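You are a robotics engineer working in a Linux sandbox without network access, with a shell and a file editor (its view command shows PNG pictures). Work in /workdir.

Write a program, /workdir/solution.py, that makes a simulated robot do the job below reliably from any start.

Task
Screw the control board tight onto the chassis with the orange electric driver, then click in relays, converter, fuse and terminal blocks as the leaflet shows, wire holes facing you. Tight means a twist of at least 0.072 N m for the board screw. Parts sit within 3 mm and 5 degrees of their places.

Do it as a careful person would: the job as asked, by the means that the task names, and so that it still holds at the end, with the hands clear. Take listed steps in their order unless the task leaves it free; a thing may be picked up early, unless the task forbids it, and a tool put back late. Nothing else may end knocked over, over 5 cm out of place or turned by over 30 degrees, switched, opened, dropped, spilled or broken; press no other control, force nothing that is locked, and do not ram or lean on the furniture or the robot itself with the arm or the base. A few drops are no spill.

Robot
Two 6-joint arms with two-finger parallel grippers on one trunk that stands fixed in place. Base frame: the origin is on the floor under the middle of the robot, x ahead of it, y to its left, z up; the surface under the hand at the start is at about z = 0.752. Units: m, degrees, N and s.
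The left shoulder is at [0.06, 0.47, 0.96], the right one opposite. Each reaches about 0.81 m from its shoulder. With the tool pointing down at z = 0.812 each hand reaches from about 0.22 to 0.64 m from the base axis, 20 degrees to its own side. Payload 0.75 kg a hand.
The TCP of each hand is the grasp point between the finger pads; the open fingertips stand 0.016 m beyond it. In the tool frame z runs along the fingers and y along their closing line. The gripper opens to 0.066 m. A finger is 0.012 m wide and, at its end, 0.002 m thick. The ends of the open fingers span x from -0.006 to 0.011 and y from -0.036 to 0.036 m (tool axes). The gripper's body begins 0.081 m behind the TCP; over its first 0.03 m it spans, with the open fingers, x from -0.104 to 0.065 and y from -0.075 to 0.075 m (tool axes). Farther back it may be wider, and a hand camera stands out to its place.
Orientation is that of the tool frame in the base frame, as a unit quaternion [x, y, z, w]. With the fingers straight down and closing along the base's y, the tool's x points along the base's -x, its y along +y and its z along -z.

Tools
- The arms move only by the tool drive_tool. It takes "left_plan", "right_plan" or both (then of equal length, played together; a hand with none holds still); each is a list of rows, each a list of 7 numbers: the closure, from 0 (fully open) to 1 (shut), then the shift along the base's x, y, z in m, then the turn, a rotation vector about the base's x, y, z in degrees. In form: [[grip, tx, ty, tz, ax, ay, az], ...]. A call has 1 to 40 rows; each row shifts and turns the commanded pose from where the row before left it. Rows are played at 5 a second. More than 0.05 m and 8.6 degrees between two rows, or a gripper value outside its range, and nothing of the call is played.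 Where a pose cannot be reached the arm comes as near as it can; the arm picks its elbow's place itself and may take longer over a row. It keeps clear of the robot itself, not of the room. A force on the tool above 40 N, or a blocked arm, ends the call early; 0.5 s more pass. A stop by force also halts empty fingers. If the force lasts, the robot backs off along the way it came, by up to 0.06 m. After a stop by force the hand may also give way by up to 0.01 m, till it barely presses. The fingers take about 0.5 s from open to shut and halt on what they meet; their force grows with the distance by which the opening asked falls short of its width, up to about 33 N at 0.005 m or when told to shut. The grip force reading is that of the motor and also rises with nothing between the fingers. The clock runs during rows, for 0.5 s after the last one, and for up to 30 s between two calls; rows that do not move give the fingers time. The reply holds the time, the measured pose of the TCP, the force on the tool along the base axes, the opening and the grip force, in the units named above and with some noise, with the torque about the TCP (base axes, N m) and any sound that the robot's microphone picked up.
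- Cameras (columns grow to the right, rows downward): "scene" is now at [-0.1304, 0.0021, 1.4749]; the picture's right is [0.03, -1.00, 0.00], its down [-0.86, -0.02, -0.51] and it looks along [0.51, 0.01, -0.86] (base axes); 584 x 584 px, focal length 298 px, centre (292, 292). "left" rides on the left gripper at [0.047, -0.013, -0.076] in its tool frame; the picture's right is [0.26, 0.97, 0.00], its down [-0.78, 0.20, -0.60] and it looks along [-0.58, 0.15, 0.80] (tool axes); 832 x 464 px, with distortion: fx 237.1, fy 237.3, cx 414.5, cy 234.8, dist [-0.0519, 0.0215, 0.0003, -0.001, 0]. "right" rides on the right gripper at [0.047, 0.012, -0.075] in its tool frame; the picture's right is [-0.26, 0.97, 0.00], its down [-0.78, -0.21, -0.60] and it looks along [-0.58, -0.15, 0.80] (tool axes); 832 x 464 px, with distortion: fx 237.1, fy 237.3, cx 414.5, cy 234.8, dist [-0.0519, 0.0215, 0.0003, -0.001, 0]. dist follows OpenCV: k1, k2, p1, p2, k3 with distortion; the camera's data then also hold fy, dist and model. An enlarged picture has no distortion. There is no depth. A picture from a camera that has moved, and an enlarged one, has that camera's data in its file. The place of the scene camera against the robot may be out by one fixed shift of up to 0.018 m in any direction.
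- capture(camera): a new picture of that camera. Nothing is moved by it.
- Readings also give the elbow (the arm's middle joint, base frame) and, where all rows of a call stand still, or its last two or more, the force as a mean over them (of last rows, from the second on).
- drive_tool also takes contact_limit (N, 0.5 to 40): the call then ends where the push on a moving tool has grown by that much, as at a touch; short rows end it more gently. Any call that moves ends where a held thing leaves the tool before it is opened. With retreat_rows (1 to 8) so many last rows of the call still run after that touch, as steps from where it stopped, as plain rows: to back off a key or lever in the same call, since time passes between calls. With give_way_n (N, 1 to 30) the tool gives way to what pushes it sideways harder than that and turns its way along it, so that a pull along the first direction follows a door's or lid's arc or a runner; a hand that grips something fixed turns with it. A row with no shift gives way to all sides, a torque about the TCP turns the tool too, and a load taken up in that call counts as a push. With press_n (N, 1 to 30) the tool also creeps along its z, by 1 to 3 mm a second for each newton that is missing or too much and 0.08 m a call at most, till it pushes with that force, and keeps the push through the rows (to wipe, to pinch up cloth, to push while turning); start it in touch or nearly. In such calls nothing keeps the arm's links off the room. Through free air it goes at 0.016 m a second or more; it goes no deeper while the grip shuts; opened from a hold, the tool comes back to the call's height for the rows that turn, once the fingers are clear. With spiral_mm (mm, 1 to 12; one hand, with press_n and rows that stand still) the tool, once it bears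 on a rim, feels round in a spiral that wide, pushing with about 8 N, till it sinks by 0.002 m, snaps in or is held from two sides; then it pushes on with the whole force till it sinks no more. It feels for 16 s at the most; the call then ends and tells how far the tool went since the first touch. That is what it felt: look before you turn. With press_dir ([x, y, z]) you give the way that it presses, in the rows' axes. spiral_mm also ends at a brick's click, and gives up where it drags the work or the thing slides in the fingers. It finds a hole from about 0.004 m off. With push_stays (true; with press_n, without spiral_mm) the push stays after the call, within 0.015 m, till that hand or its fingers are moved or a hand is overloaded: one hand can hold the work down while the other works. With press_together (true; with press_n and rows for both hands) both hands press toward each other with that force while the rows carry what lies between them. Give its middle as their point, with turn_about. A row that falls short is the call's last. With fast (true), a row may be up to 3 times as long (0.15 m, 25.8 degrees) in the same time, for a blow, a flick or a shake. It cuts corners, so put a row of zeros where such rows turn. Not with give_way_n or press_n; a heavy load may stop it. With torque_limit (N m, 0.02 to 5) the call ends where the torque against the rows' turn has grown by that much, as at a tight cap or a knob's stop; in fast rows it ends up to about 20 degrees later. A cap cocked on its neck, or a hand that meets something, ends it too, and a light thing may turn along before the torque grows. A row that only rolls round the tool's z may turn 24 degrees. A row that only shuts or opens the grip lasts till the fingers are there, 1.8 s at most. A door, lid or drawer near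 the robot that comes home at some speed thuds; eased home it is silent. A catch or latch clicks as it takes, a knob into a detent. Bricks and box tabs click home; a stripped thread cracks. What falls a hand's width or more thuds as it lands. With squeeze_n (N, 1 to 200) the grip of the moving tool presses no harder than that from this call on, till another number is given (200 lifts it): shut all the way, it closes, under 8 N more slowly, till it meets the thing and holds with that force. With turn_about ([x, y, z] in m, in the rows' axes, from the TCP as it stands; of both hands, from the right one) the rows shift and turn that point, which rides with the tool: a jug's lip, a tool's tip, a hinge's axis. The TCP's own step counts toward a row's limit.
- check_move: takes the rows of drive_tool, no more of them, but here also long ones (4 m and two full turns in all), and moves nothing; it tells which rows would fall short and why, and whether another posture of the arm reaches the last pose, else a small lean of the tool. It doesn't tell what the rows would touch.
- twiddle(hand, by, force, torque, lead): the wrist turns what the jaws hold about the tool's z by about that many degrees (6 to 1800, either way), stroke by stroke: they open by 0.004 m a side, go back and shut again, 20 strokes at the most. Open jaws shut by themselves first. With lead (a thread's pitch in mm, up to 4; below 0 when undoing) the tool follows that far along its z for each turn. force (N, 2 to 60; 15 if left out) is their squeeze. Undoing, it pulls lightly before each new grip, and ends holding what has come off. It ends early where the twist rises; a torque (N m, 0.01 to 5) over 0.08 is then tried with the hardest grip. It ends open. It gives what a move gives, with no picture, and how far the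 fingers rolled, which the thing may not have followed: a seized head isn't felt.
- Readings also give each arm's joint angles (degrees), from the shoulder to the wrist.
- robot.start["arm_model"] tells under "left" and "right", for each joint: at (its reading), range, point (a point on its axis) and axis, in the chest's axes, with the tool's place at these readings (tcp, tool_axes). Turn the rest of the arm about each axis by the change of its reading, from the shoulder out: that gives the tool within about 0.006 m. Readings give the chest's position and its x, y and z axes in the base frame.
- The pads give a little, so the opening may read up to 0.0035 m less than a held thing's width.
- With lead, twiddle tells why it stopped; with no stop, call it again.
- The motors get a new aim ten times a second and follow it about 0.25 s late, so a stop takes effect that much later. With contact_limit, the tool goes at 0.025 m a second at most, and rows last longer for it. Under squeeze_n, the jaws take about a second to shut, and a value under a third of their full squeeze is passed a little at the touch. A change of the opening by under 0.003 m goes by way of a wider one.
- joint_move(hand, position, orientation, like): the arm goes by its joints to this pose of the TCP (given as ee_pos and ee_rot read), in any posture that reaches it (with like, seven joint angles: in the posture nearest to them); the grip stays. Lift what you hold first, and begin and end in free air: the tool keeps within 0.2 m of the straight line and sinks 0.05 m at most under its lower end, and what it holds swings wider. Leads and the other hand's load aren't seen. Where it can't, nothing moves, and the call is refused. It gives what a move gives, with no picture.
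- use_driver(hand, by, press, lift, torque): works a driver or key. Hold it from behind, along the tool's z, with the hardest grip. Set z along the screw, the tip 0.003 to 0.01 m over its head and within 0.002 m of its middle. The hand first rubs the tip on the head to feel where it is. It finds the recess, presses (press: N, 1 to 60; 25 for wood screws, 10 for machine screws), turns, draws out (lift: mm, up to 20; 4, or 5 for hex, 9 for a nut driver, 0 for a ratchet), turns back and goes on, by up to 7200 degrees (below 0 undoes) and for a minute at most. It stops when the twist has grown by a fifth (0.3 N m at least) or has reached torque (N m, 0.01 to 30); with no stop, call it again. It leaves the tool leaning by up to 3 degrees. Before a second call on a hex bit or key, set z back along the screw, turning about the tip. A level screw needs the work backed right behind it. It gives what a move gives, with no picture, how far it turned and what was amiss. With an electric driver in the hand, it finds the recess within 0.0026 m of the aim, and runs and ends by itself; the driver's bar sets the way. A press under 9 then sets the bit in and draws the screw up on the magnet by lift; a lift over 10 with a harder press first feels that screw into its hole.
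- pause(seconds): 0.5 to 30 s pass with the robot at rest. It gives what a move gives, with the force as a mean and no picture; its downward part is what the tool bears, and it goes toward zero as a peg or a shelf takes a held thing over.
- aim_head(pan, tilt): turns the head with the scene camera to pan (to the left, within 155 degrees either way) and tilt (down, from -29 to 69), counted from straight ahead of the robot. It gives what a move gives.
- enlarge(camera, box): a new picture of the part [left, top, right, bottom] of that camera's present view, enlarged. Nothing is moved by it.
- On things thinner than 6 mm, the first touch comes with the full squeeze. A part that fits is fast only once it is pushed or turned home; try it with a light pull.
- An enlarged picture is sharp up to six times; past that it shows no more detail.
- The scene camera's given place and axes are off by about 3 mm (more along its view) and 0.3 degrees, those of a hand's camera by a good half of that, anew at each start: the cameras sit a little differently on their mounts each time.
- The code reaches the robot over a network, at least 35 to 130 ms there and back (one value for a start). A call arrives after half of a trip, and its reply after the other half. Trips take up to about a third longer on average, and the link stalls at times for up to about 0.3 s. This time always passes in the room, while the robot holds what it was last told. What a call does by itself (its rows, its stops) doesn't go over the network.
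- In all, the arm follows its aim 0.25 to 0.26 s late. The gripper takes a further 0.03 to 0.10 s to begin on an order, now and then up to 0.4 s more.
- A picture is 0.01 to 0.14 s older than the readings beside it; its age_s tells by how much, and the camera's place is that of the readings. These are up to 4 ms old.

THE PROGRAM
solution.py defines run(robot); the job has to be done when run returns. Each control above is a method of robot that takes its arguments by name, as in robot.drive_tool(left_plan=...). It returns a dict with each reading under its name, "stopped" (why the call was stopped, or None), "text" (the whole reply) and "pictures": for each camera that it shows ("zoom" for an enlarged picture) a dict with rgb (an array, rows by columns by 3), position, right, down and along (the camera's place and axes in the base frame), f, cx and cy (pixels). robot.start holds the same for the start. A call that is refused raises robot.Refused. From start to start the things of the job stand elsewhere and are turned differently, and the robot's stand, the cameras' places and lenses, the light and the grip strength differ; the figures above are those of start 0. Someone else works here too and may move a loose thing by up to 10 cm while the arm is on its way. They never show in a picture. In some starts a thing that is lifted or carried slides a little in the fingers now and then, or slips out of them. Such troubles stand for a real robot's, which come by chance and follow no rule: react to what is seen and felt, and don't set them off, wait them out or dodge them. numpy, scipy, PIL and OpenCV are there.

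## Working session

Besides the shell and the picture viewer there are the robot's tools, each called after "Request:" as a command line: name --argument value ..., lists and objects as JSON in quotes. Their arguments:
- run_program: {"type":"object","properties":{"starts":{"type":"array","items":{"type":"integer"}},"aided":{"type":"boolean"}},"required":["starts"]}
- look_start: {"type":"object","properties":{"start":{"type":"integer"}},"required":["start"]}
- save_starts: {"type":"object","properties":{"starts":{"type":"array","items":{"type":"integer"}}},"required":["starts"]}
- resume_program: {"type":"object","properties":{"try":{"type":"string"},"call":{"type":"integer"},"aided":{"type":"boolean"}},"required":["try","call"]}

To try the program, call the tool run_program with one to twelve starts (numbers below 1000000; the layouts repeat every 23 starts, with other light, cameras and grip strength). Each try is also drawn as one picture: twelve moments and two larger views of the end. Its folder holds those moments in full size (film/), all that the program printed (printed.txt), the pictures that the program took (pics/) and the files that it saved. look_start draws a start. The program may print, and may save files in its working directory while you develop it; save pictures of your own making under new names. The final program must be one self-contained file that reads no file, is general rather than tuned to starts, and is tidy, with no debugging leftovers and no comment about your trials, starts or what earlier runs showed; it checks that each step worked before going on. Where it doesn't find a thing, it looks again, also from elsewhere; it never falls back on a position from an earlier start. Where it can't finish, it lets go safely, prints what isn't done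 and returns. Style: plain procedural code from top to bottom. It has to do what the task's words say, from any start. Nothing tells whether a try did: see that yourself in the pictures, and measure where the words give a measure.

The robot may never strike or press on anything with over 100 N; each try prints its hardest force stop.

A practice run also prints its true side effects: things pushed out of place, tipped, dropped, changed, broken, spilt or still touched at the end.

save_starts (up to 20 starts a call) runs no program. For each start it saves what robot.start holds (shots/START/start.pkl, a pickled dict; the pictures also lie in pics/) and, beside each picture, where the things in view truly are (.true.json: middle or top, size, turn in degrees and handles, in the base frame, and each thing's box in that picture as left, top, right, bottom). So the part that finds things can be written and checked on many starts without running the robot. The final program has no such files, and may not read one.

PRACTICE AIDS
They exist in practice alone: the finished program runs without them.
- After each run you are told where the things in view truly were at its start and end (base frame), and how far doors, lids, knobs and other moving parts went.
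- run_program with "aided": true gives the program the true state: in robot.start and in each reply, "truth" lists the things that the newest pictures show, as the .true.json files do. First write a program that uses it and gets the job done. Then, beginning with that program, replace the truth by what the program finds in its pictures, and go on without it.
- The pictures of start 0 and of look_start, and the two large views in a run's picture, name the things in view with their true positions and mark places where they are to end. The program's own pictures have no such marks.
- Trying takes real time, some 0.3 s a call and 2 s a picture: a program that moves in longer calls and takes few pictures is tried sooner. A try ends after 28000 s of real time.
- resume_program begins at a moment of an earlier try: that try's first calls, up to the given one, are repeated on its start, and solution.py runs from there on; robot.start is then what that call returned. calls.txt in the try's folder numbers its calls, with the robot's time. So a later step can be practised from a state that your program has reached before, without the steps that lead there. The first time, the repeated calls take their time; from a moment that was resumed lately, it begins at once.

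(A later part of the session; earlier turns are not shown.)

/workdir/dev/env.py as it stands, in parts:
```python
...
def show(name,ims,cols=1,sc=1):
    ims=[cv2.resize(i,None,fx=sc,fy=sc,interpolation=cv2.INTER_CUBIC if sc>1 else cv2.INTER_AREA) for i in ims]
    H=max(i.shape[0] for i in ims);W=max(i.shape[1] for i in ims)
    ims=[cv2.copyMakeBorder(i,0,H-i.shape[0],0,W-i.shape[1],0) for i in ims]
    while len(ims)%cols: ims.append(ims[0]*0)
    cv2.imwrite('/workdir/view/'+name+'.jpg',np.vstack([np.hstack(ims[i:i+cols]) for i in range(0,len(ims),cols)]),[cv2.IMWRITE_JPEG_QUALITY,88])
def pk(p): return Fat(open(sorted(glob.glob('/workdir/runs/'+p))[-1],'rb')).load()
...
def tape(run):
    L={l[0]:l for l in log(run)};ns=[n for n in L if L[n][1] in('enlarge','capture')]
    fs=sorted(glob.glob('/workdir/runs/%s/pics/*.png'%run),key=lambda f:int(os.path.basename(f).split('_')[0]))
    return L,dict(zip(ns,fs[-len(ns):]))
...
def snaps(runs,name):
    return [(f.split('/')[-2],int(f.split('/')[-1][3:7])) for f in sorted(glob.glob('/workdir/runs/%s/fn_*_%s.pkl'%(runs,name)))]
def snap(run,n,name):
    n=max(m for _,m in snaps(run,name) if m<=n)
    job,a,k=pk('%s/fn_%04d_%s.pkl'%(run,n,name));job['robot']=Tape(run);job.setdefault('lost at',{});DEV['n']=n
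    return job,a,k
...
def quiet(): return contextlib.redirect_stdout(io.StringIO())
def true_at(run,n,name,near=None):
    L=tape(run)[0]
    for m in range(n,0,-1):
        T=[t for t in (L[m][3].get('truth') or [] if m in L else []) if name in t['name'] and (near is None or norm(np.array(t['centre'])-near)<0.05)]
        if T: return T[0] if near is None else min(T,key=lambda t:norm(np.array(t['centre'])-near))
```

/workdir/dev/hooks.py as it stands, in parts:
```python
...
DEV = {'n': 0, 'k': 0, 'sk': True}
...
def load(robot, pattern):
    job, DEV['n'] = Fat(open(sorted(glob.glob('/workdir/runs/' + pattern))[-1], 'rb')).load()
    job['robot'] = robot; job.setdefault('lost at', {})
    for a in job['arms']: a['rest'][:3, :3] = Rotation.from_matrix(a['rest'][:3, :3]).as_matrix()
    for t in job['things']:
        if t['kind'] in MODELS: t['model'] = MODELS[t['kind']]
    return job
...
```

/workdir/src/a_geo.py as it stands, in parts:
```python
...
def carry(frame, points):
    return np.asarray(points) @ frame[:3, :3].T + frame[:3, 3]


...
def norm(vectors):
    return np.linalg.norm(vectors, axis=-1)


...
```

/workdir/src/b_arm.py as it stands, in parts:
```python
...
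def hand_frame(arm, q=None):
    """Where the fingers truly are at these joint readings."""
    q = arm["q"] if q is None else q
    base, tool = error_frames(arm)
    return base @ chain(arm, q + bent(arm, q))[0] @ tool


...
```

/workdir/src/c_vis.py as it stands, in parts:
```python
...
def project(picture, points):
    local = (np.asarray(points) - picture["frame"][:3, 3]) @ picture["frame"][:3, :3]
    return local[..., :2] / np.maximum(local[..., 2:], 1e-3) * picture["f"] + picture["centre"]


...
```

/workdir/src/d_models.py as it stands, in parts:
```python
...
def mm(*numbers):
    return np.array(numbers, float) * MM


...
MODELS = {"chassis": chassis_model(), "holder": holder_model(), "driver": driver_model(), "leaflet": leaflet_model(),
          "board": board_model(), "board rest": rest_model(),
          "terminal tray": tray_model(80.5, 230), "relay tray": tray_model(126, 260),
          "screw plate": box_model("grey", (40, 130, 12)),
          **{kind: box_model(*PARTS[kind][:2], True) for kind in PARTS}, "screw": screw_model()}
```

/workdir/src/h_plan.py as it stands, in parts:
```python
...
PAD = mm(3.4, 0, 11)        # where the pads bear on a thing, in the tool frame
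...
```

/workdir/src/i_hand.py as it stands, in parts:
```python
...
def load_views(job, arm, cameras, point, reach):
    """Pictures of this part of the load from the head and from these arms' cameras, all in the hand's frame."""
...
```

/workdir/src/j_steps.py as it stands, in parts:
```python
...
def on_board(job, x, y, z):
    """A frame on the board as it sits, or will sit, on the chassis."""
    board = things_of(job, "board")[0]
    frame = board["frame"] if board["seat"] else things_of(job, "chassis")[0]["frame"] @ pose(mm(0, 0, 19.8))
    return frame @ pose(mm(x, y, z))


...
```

```bash
cd /workdir && cat dev/hooks.py dev/full.py dev/env.py d.sh o.sh rp.py sk.py; ls runs | tail -12
```

```text
import pickle, time, sys, os, glob
np.set_printoptions(precision=2, suppress=True, linewidth=220)
DEV = {'n': 0, 'k': 0, 'sk': True}
def note(*a):
    print('[%d]' % DEV['n'], *['%.3g' % x if isinstance(x, (float, np.floating)) else x for x in a])
def draw(pic, model, frame, im=None, sc=1, blockers=()):
    if im is None: im = cv2.resize(np.clip(pic['rgb'][:, :, ::-1], 0, 255).astype(np.uint8), None, fx=sc, fy=sc, interpolation=cv2.INTER_CUBIC)
    keep, found, n, w = match_edges(pic, model, frame, 3, blockers)
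    uv = project(pic, carry(frame, model['edges'][keep, AT]))
    for a, b, c in zip(uv, found, w):
        ok = c > 0.3 and norm(a - b) < 1.3
        cv2.circle(im, tuple((((a + .5) * sc - .5) * 8).round().astype(int).tolist()), 7, (255, 0, 255) if ok else (0, 0, 255), -1, cv2.LINE_AA, 3)
    return im
def sketch(job, pic, model, frame, blockers=()):
    if isinstance(DEV['sk'], list): DEV['sk'].append(draw(pic, model, frame, blockers=blockers))
    elif DEV['sk']:
        DEV['k'] += 1
        cv2.imwrite('sk_%04d_%03d.jpg' % (DEV['n'], DEV['k']), draw(pic, model, frame, blockers=blockers), [cv2.IMWRITE_JPEG_QUALITY, 85])
class Rec:
    def __init__(s, robot):
        s.robot = robot; s.start = robot.start; s.Refused = robot.Refused; s.r = robot.start; s.f = open('log2.pkl', 'wb'); s.truth = list(robot.start.get('truth', []))
    def __getattr__(s, name):
        def call(**k):
            t = time.time(); r = getattr(s.robot, name)(**k); DEV['n'] += 1
            if 'left_ee_pos' in r: s.r = r
            if r.get('truth'): s.truth = r['truth']
            pickle.dump((DEV['n'], name, k, {a: b for a, b in r.items() if a != 'pictures'}, time.time() - t), s.f); s.f.flush()
            extra = {a: b for a, b in r.items() if not a.startswith(('left', 'right', 'chest', 'head')) and 'times;' not in a and a not in ('t', 'text', 'pictures', 'truth', 'taken', 'stops so far') and b is not None}
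            if 'out of reach' in r.get('text', ''): extra['oor'] = [l for l in r['text'].split('\n') if 'out of reach' in l]
            if extra: print('   #', DEV['n'], name, extra)
            return r
        return call
class Slim(pickle.Pickler):
    def persistent_id(s, o):
        if isinstance(o, dict):
            for k, m in MODELS.items():
                if o is m: return ('m', k)
        if isinstance(o, Rec): return ('r', 0)
        if isinstance(o, np.ndarray) and o.size > 200000: return ('a', o.shape)
class Fat(pickle.Unpickler):
    def persistent_load(s, p): return MODELS[p[1]] if p[0] == 'm' else None if p[0] == 'r' else np.full(p[1], 255, np.uint8)
def save(job, tag):
    Slim(open('job_%04d_%s.pkl' % (DEV['n'], tag.replace(' ', '_')), 'wb')).dump((job, DEV['n']))
    note('saved', tag, 't=%.0f' % job['robot'].r['t'], 'cpu=%.0f' % time.process_time())
def snapped(f):
    def g(job, *a, **k):
        if isinstance(job['robot'], Rec): Slim(open('fn_%04d_%s.pkl' % (DEV['n'], f.__name__), 'wb')).dump((job, a, k))
        return f(job, *a, **k)
    return g
for _n in ('look_closely', 'measure_load', 'see_seated', 'sight', 'survey', 'take'): globals()[_n] = snapped(globals()[_n])
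def load(robot, pattern):
    job, DEV['n'] = Fat(open(sorted(glob.glob('/workdir/runs/' + pattern))[-1], 'rb')).load()
    job['robot'] = robot; job.setdefault('lost at', {})
    for a in job['arms']: a['rest'][:3, :3] = Rotation.from_matrix(a['rest'][:3, :3]).as_matrix()
    for t in job['things']:
        if t['kind'] in MODELS: t['model'] = MODELS[t['kind']]
    return job
def begin(robot):
    sys.stdout = open('out.txt', 'w', buffering=1)
    return Rec(robot)
def sketch_all(job, p):
    if DEV['sk'] is False: return
    im = None
    for t in standing(job)[1:]: im = draw(p, t['model'], t['frame'], im, 1, blockers_for(job, [t]))
    if isinstance(DEV['sk'], list): return DEV['sk'].append(im)
    cv2.imwrite('survey_%04d.jpg' % DEV['n'], im)

import traceback, json
def run(robot):
    real = sys.stdout
    robot = begin(robot)
    cfg = json.load(open('/workdir/dev/cfg.json'))
    if robot.start['t'] > 0: job = load(robot, cfg['resume'])
    else: job = new_job(robot); job['at'] = 0
    steps = steps_of(job)[:cfg.get('upto', 99)]
    try:
        if robot.start['t'] > 0 and cfg.get('tidy'): tidy_up(job)
        while job['at'] < len(steps):
            note('STEP', job['at'], steps[job['at']][0])
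            if not attempt(job, *steps[job['at']]): break
            job['at'] += 1; save(job, 'step%02d' % job['at'])
        stand_down(job)
    except Exception:
        traceback.print_exc(file=sys.stdout); save(job, 'crash')
    save(job, 'end')
    sys.stdout = real
    print('done', job['at'], 'of', len(steps))
    print(''.join([l for l in open('out.txt') if l.startswith(('While', 'Traceback'))][:8]))
import glob,sys
sys.path.insert(0,'/workdir/dev')
for f in sorted(glob.glob('/workdir/src/[a-z]_*.py'))+['/workdir/dev/hooks.py']: exec(compile(open(f).read(),f,'exec'))
DEV['sk']=False
def bgr(p): return np.clip(p['rgb'][:,:,::-1],0,255).astype(np.uint8)
def show(name,ims,cols=1,sc=1):
    ims=[cv2.resize(i,None,fx=sc,fy=sc,interpolation=cv2.INTER_CUBIC if sc>1 else cv2.INTER_AREA) for i in ims]
    H=max(i.shape[0] for i in ims);W=max(i.shape[1] for i in ims)
    ims=[cv2.copyMakeBorder(i,0,H-i.shape[0],0,W-i.shape[1],0) for i in ims]
    while len(ims)%cols: ims.append(ims[0]*0)
    cv2.imwrite('/workdir/view/'+name+'.jpg',np.vstack([np.hstack(ims[i:i+cols]) for i in range(0,len(ims),cols)]),[cv2.IMWRITE_JPEG_QUALITY,88])
def pk(p): return Fat(open(sorted(glob.glob('/workdir/runs/'+p))[-1],'rb')).load()
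def log(run):
    f=open(sorted(glob.glob('/workdir/runs/'+run+'/log2.pkl'))[-1],'rb');L=[]
    while True:
        try: L.append(pickle.load(f))
        except EOFError: return L
def adjust(make,P,pics,frame,sig=spread(0.3,0.05),reaches=(10,8,6,5,4,3,3),free=None,prior=0.05,blockers=()):
    """fit the numbers P of a model make(**P); each picture may shift by sig"""
    ks=free or list(P);P=dict(P);F0=frame if isinstance(frame,list) else [frame]*len(pics);T=list(F0)
    for reach in reaches:
        M=make(**P);D=[]
        for k in ks:
            e=make(**dict(P,**{k:P[k]+1e-4}))['edges'];D.append((e[:,AT]-M['edges'][:,AT])/1e-4 if len(e)==len(M['edges']) else 0*M['edges'][:,AT])
        D=np.stack(D,-1);H=np.eye(len(ks))*prior;g=np.zeros(len(ks));sh=[]
        for i,pic in enumerate(pics):
            r=fit([pic],M,T[i],sig,(reach,),blockers,prior=F0[i]);T[i]=F=r['frame'];sh.append(r['share'])
            keep,found,n,w=match_edges(pic,M,F,reach,blockers)
            if not len(keep): continue
            pts=carry(F,M['edges'][keep,AT]);loc=carry(inverse(pic['frame']),pts)
            pull=(np.c_[n,-(n*loc[:,:2]).sum(1)/loc[:,2]]*pic['f']/loc[:,2:])@pic['frame'][:3,:3].T
            A=np.c_[pull,np.cross(pts-F0[i][:3,3],pull)];B=np.einsum('ni,nik->nk',pull@F[:3,:3],D[keep]);m=((found-project(pic,pts))*n).sum(1)
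            w=w/(1+(m/(reach/2.5))**2)**2
            U=np.linalg.inv(A.T@(A*w[:,None])+np.diag(sig**-2.));W=B.T@(A*w[:,None])
            H+=B.T@(B*w[:,None])-W@U@W.T;g+=B.T@(w*m)-W@U@(A.T@(w*m)-twist_between(F0[i],F)/sig**2)
        for k,d in zip(ks,np.linalg.solve(H,g)): P[k]+=d
    print({k:round(float(P[k]),2) for k in ks},np.array(sh))
    return P,T
def cast(pic,uv,point,normal):
    e=pic['frame'][:3,3];w=rays(pic,uv);return e+w*(((point-e)@normal)/(w@normal))[...,None]
import json
def fromfile(f,frame,g):
    p=json.load(open(f[:-4]+'.json'));p['rgb']=cv2.imread(f)[:,:,::-1];return as_picture(p,given_frame(p) if frame is None else frame,g)
def rectify(p,F,z,xr,yr,s=8):
    xs=np.arange(xr[1],xr[0],-1/s);ys=np.arange(yr[1],yr[0],-1/s);A,B=np.meshgrid(xs,ys,indexing='ij')
    im=np.clip(255*(np.clip(sample(p['rgb'],project(p,carry(F,np.stack([A,B,A*0+z],-1)*MM))),0,255)/255)**.6,0,255).astype(np.uint8)[:,:,::-1].copy()
    for x in range(int(np.ceil(xr[0]/10))*10,xr[1],10): v=int((xr[1]-x)*s);im[v:v+1,::5]=(255,0,255);cv2.putText(im,str(x),(0,v),0,.4,(0,255,255))
    for y in range(int(np.ceil(yr[0]/10))*10,yr[1],10): u=int((yr[1]-y)*s);im[::5,u:u+1]=(255,0,255);cv2.putText(im,str(y),(u,10),0,.4,(0,255,255))
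    return im

import functools,io,contextlib
@functools.lru_cache(None)
def tape(run):
    L={l[0]:l for l in log(run)};ns=[n for n in L if L[n][1] in('enlarge','capture')]
    fs=sorted(glob.glob('/workdir/runs/%s/pics/*.png'%run),key=lambda f:int(os.path.basename(f).split('_')[0]))
    return L,dict(zip(ns,fs[-len(ns):]))
class Tape:
    Refused=KeyError
    def __init__(s,run): s.L,s.P=tape(run)
    def __getattr__(s,name):
        def call(**k):
            DEV['n']+=1;n=DEV['n'];assert s.L[n][1]==name,(n,name,s.L[n][1]);r=dict(s.L[n][3])
            if n in s.P:
                assert k['camera']==s.L[n][2]['camera']
                p=json.load(open(s.P[n][:-4]+'.json'));p['rgb']=cv2.imread(s.P[n])[:,:,::-1];r['pictures']={'zoom':p,k['camera']:p}
            return r
        return call
def snaps(runs,name):
    return [(f.split('/')[-2],int(f.split('/')[-1][3:7])) for f in sorted(glob.glob('/workdir/runs/%s/fn_*_%s.pkl'%(runs,name)))]
def snap(run,n,name):
    n=max(m for _,m in snaps(run,name) if m<=n)
    job,a,k=pk('%s/fn_%04d_%s.pkl'%(run,n,name));job['robot']=Tape(run);job.setdefault('lost at',{});DEV['n']=n
    return job,a,k
def replay(run,n,name):
    job,a,k=snap(run,n,name)
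    try: r=globals()[name](job,*a,**k)
    except Trouble as e: r=e;print('Trouble',e)
    return job,a,r
def quiet(): return contextlib.redirect_stdout(io.StringIO())
def true_at(run,n,name,near=None):
    L=tape(run)[0]
    for m in range(n,0,-1):
        T=[t for t in (L[m][3].get('truth') or [] if m in L else []) if name in t['name'] and (near is None or norm(np.array(t['centre'])-near)<0.05)]
        if T: return T[0] if near is None else min(T,key=lambda t:norm(np.array(t['centre'])-near))
#!/bin/bash
./o.sh $1 $2 $3 "push|found|ring|settle${4:+|$4}" | awk '/\] drive /{printf "%s%s/%s ", (d?"":"  drive " $1 " "), $3, $NF; d=1; next} {if(d)print ""; d=0; print}' | sed 's/np.float64//g; s/\] \([0-9-]\)/ \1/g' | cut -c1-300
#!/bin/bash
# o.sh run from to [extra exclude]
grep -v -E "  try |glide miss|^\[[0-9]+\] (pin|stock|marks|sight|saved over${4:+|$4})" runs/$1/out.txt | awk -v a="$2" -v b="$3" '{ if (match($0,/^\[[0-9]+\]/)) n=substr($0,2,RLENGTH-2)+0; if (n>=a && n<=b) print }' | sed -E 's/\[ +/[/g; s/ +/ /g' | cut -c1-200
# rp.py run fn cols scale n...
exec(open('/workdir/dev/env.py').read())
DEV['sk']=[]
for n in sys.argv[5:]: replay(sys.argv[1],int(n),sys.argv[2])
show('a',DEV['sk'],int(sys.argv[3]),float(sys.argv[4]))
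import sys,glob,cv2,numpy as np
# sk.py run cols scale pat...
exec(open('/workdir/dev/env.py').read())
run,cols,sc=sys.argv[1],int(sys.argv[2]),float(sys.argv[3])
fs=[f for p in sys.argv[4:] for f in sorted(glob.glob('runs/%s/%s*.jpg'%(run,p if p[0].isalpha() else 'sk_'+p.zfill(4))))]
print([f.split('/')[-1][:-4] for f in fs]);show('a',[cv2.imread(f) for f in fs],cols,sc)
026_start47
026_start50
026_start51
026_start52
026_start53
026_start54
026_start57
026_start61
027_start24
027_start25
027_start32
027_start34
```

```bash
cd /workdir && ./d.sh 027_start25 72 120 "glide miss|settle miss" | cut -c1-200
```

```text
[72] seated board 763 0.838 [-0.18 0.09 0.39 0.01 -0.38 -0.04]
[72] saved step05 t=100 cpu=30
[72] STEP 5 set a screw at (63, 100)
[72] plan screw [0.27 -0.01 0.75] left cost 0.01 pitch 0.0171 width 0.009 skew 0 stop None
[77] close screw 44 55 1.54 [0.25 -0.41 -0.26 -0.28 -0.2 0.03]
[79] near 87 0.757 0.836 [-0.2 0.03 0.16 -0.38 -0.17 0.02]
[84] opening 7.7 9 [2.94 0.68 1.99 -0.03 0.48 -0.01]
[93] load 49 0.438 [2.78 -0.52 0.11 0.89 0.86 -0.25] tip [3.07 -0.83 0.06]
[97] load 41 0.308 [2.54 -0.49 -0.03 1.51 1.4 -0.37] tip [3. -1.04 -0.22]
[102] dab 0 [0. 0.] [0.63 0.4 -1.01]
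[103] deeper [0.59 0.3 -1.03]
[105] dab 1 [-0.2 0. ] [0.05 -0.65 -0.74]
[109] load 60 0.316 [7.83 0.98 -0.75 -0.11 15.45 0.48] tip [12.62 1.11 -3.88]
[111] dab 2 [-0.2 0.2] [-0.01 -0.31 -1.51]
[112] deeper [1.2 -0.83 -4.18]
[118] seated screw 39 0.52 [-0.61 -0. -5.21 0.45 0.59 0. ]
[118] saved step06 t=156 cpu=36
[118] STEP 6 set a screw at (-63, 100)
[118] plan screw [0.58 -0.06 0.75] right cost 2.77 pitch 45 width 0.009 skew 0 stop None
```

```bash
cd /workdir && python3 sk.py 027_start25 4 0.6 93 97 109 118
```

```text
['sk_0093_032', 'sk_0093_033', 'sk_0093_034', 'sk_0097_035', 'sk_0097_036', 'sk_0097_037', 'sk_0109_038', 'sk_0109_039', 'sk_0109_040', 'sk_0118_041', 'sk_0118_042', 'sk_0118_043']
```

View /workdir/view/a.jpg

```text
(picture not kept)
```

```bash
cd /workdir && cat dev/tload.py && nproc && python3 - <<'E'
exec(open('dev/env.py').read())
L=tape('027_start25')[0]
for n in (91,92,93): print(n,L[n][1],L[n][2],[t for t in L[n][3]['truth'] if 'screw' in t['name']][:2])
import collections
c=collections.Counter()
for r,n in snaps('*','measure_load'):
    job,a,k=pk('%s/fn_%04d_measure_load.pkl'%(r,n))
    if a[0]['load']['kind']=='screw': c[r]+=1
print(c,sum(c.values()))
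E
```

```text
exec(open('/workdir/dev/env.py').read())
run=sys.argv[1];lo,hi=int(sys.argv[2]),int(sys.argv[3])
for _,n in snaps(run,'measure_load'):
    if not lo<=n<=hi: continue
    o=io.StringIO()
    with contextlib.redirect_stdout(o): job,a,F=replay(run,n,'measure_load')
    arm=a[0];th=arm['load'];m=carry(F,th['model']['middle']);t=true_at(run,DEV['n'],th['kind'].split()[-1] if 'term' not in th['kind'] else th['kind'],m)
    B=on_board(job,0,0,0);loc=inverse(B)@F;c=np.array(true_at(run,DEV['n'],'chassis')['centre'][:2]+[0.7721])
    if t: print(n,th['kind'],arm['name'][0],int(len(a)>1 and a[1] is not None),((carry(inverse(B),m)-(np.array(t['centre'])-c))*1000).round(1),'lean %.1f'%lean_of(loc),t['tilt'],' '.join(l.split()[2]+'/'+l.split()[3][1:4] for l in o.getvalue().split('\n') if l))
2
91 enlarge {'camera': 'scene', 'box': [186.1, 234.22, 283.43, 331.56]} [{'name': 'board screw', 'centre': [0.389, -0.276, 0.747], 'size': [0.009, 0.009, 0.02], 'yaw': 98.0, 'tilt': 81, 'foot_top_z': [0.74, 0.755]}, {'name': 'board screw', 'centre': [0.492, 0.2, 0.791], 'size': [0.009, 0.009, 0.02], 'yaw': 48.0, 'tilt': 4, 'foot_top_z': [0.781, 0.802]}]
92 enlarge {'camera': 'right', 'box': [327.21, 151.15, 506.54, 251.16]} [{'name': 'board screw', 'centre': [0.389, -0.276, 0.747], 'size': [0.009, 0.009, 0.02], 'yaw': 98.0, 'tilt': 81, 'foot_top_z': [0.74, 0.755]}, {'name': 'board screw', 'centre': [0.492, 0.2, 0.791], 'size': [0.009, 0.009, 0.02], 'yaw': 48.0, 'tilt': 4, 'foot_top_z': [0.781, 0.802]}]
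93 enlarge {'camera': 'left', 'box': [276.47, 107.24, 558.28, 264.4]} [{'name': 'board screw', 'centre': [0.389, -0.276, 0.747], 'size': [0.009, 0.009, 0.02], 'yaw': 98.0, 'tilt': 81, 'foot_top_z': [0.74, 0.755]}, {'name': 'board screw', 'centre': [0.492, 0.2, 0.791], 'size': [0.009, 0.009, 0.02], 'yaw': 48.0, 'tilt': 4, 'foot_top_z': [0.781, 0.802]}]
Counter({'027_start25': 12, '027_start34': 10, '027_start32': 7, '027_start24': 6, '025_start46': 5, '025_start49': 5, '025_start52': 4}) 49
```

```bash
cd /workdir && ls runs | tr '\n' ' '; df -h . | tail -1; cat > dev/scset.py <<'E'
# collect the pictures of all screw measurements, grouped by grasp
exec(open('/workdir/dev/env.py').read())
out=[]
for r,n in snaps(sys.argv[1],'measure_load'):
    job,a,k=snap(r,n,'measure_load');arm=a[0]
    if arm['load']['kind']!='screw': continue
    w=a[1] if len(a)>1 else None
    model=MODELS['screw']
    try:
        with quiet(): views,bl=load_views(job,arm,(w,arm),model['middle'],model['radius']+0.008)
    except Exception as e: print(r,n,e);continue
    t=max(m for _,m in snaps(r,'take') if m<=n)
    H=hand_frame(arm);tr=true_at(r,DEV['n'],'screw',carry(H,PAD));ch=true_at(r,DEV['n'],'chassis')
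    out.append(dict(run=r,n=n,take=t,views=views,bl=bl,hold=arm['hold'],H=H,B=on_board(job,0,0,0),truth=tr,chassis=ch,arm=arm['name'],opening=arm['opening']))
    for v in views: v['rgb']=v['rgb'].astype(np.float16)
pickle.dump(out,open('/workdir/dev/%s.pkl'%sys.argv[2],'wb'))
print(len(out))
E
python3 dev/scset.py '02[57]*' scset && python3 - <<'E'
exec(open('dev/env.py').read())
S=pickle.load(open('dev/scset.pkl','rb'));ims=[];seen=set()
for s in S:
    if (s['run'],s['take']) in seen: continue
    seen.add((s['run'],s['take']))
    for v in (s['views']+[None])[:3] if len(s['views'])==3 else [s['views'][0],None,s['views'][1]]:
        if v is None: ims.append(np.zeros((150,150,3),np.uint8));continue
        p=carry(s['hold'],mm(0,0,10));uv=project(v,p);d=norm(p-v['frame'][:3,3]);k=150/(0.034*v['f']/d)
        M=np.array([[k,0,75-k*uv[0]],[0,k,75-k*uv[1]]])
        im=cv2.warpAffine(np.clip(v['rgb'].astype(np.float32),0,255).astype(np.uint8)[:,:,::-1],M,(150,150),flags=cv2.INTER_CUBIC)
        ims.append(im)
    cv2.putText(ims[-3],s['run'][-2:]+' %d'%s['n'],(2,12),0,.45,(0,255,255))
show('a',ims,12,1)
E
```

```text
003_start0 004_start0 005_start0 005_start4 006_start0 006_start18 007_start0 007_start18 008_start0 009_start0 010_start1 010_start11 010_start12 010_start17 010_start2 010_start23 010_start44 010_start6 011_start0 011_start3 012_start0 013_start0 014_start0 015_start0 016_start0 017_start0 018_start0 019_start0 019_start17 019_start2 019_start4 020_start0 021_start0 022_start0 023_start0 024_start0 025_start46 025_start49 025_start52 025_start55 026_start47 026_start50 026_start51 026_start52 026_start53 026_start54 026_start57 026_start61 027_start24 027_start25 027_start32 027_start34 /dev/vda        252G  5.8G   76G   8% /
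49
```

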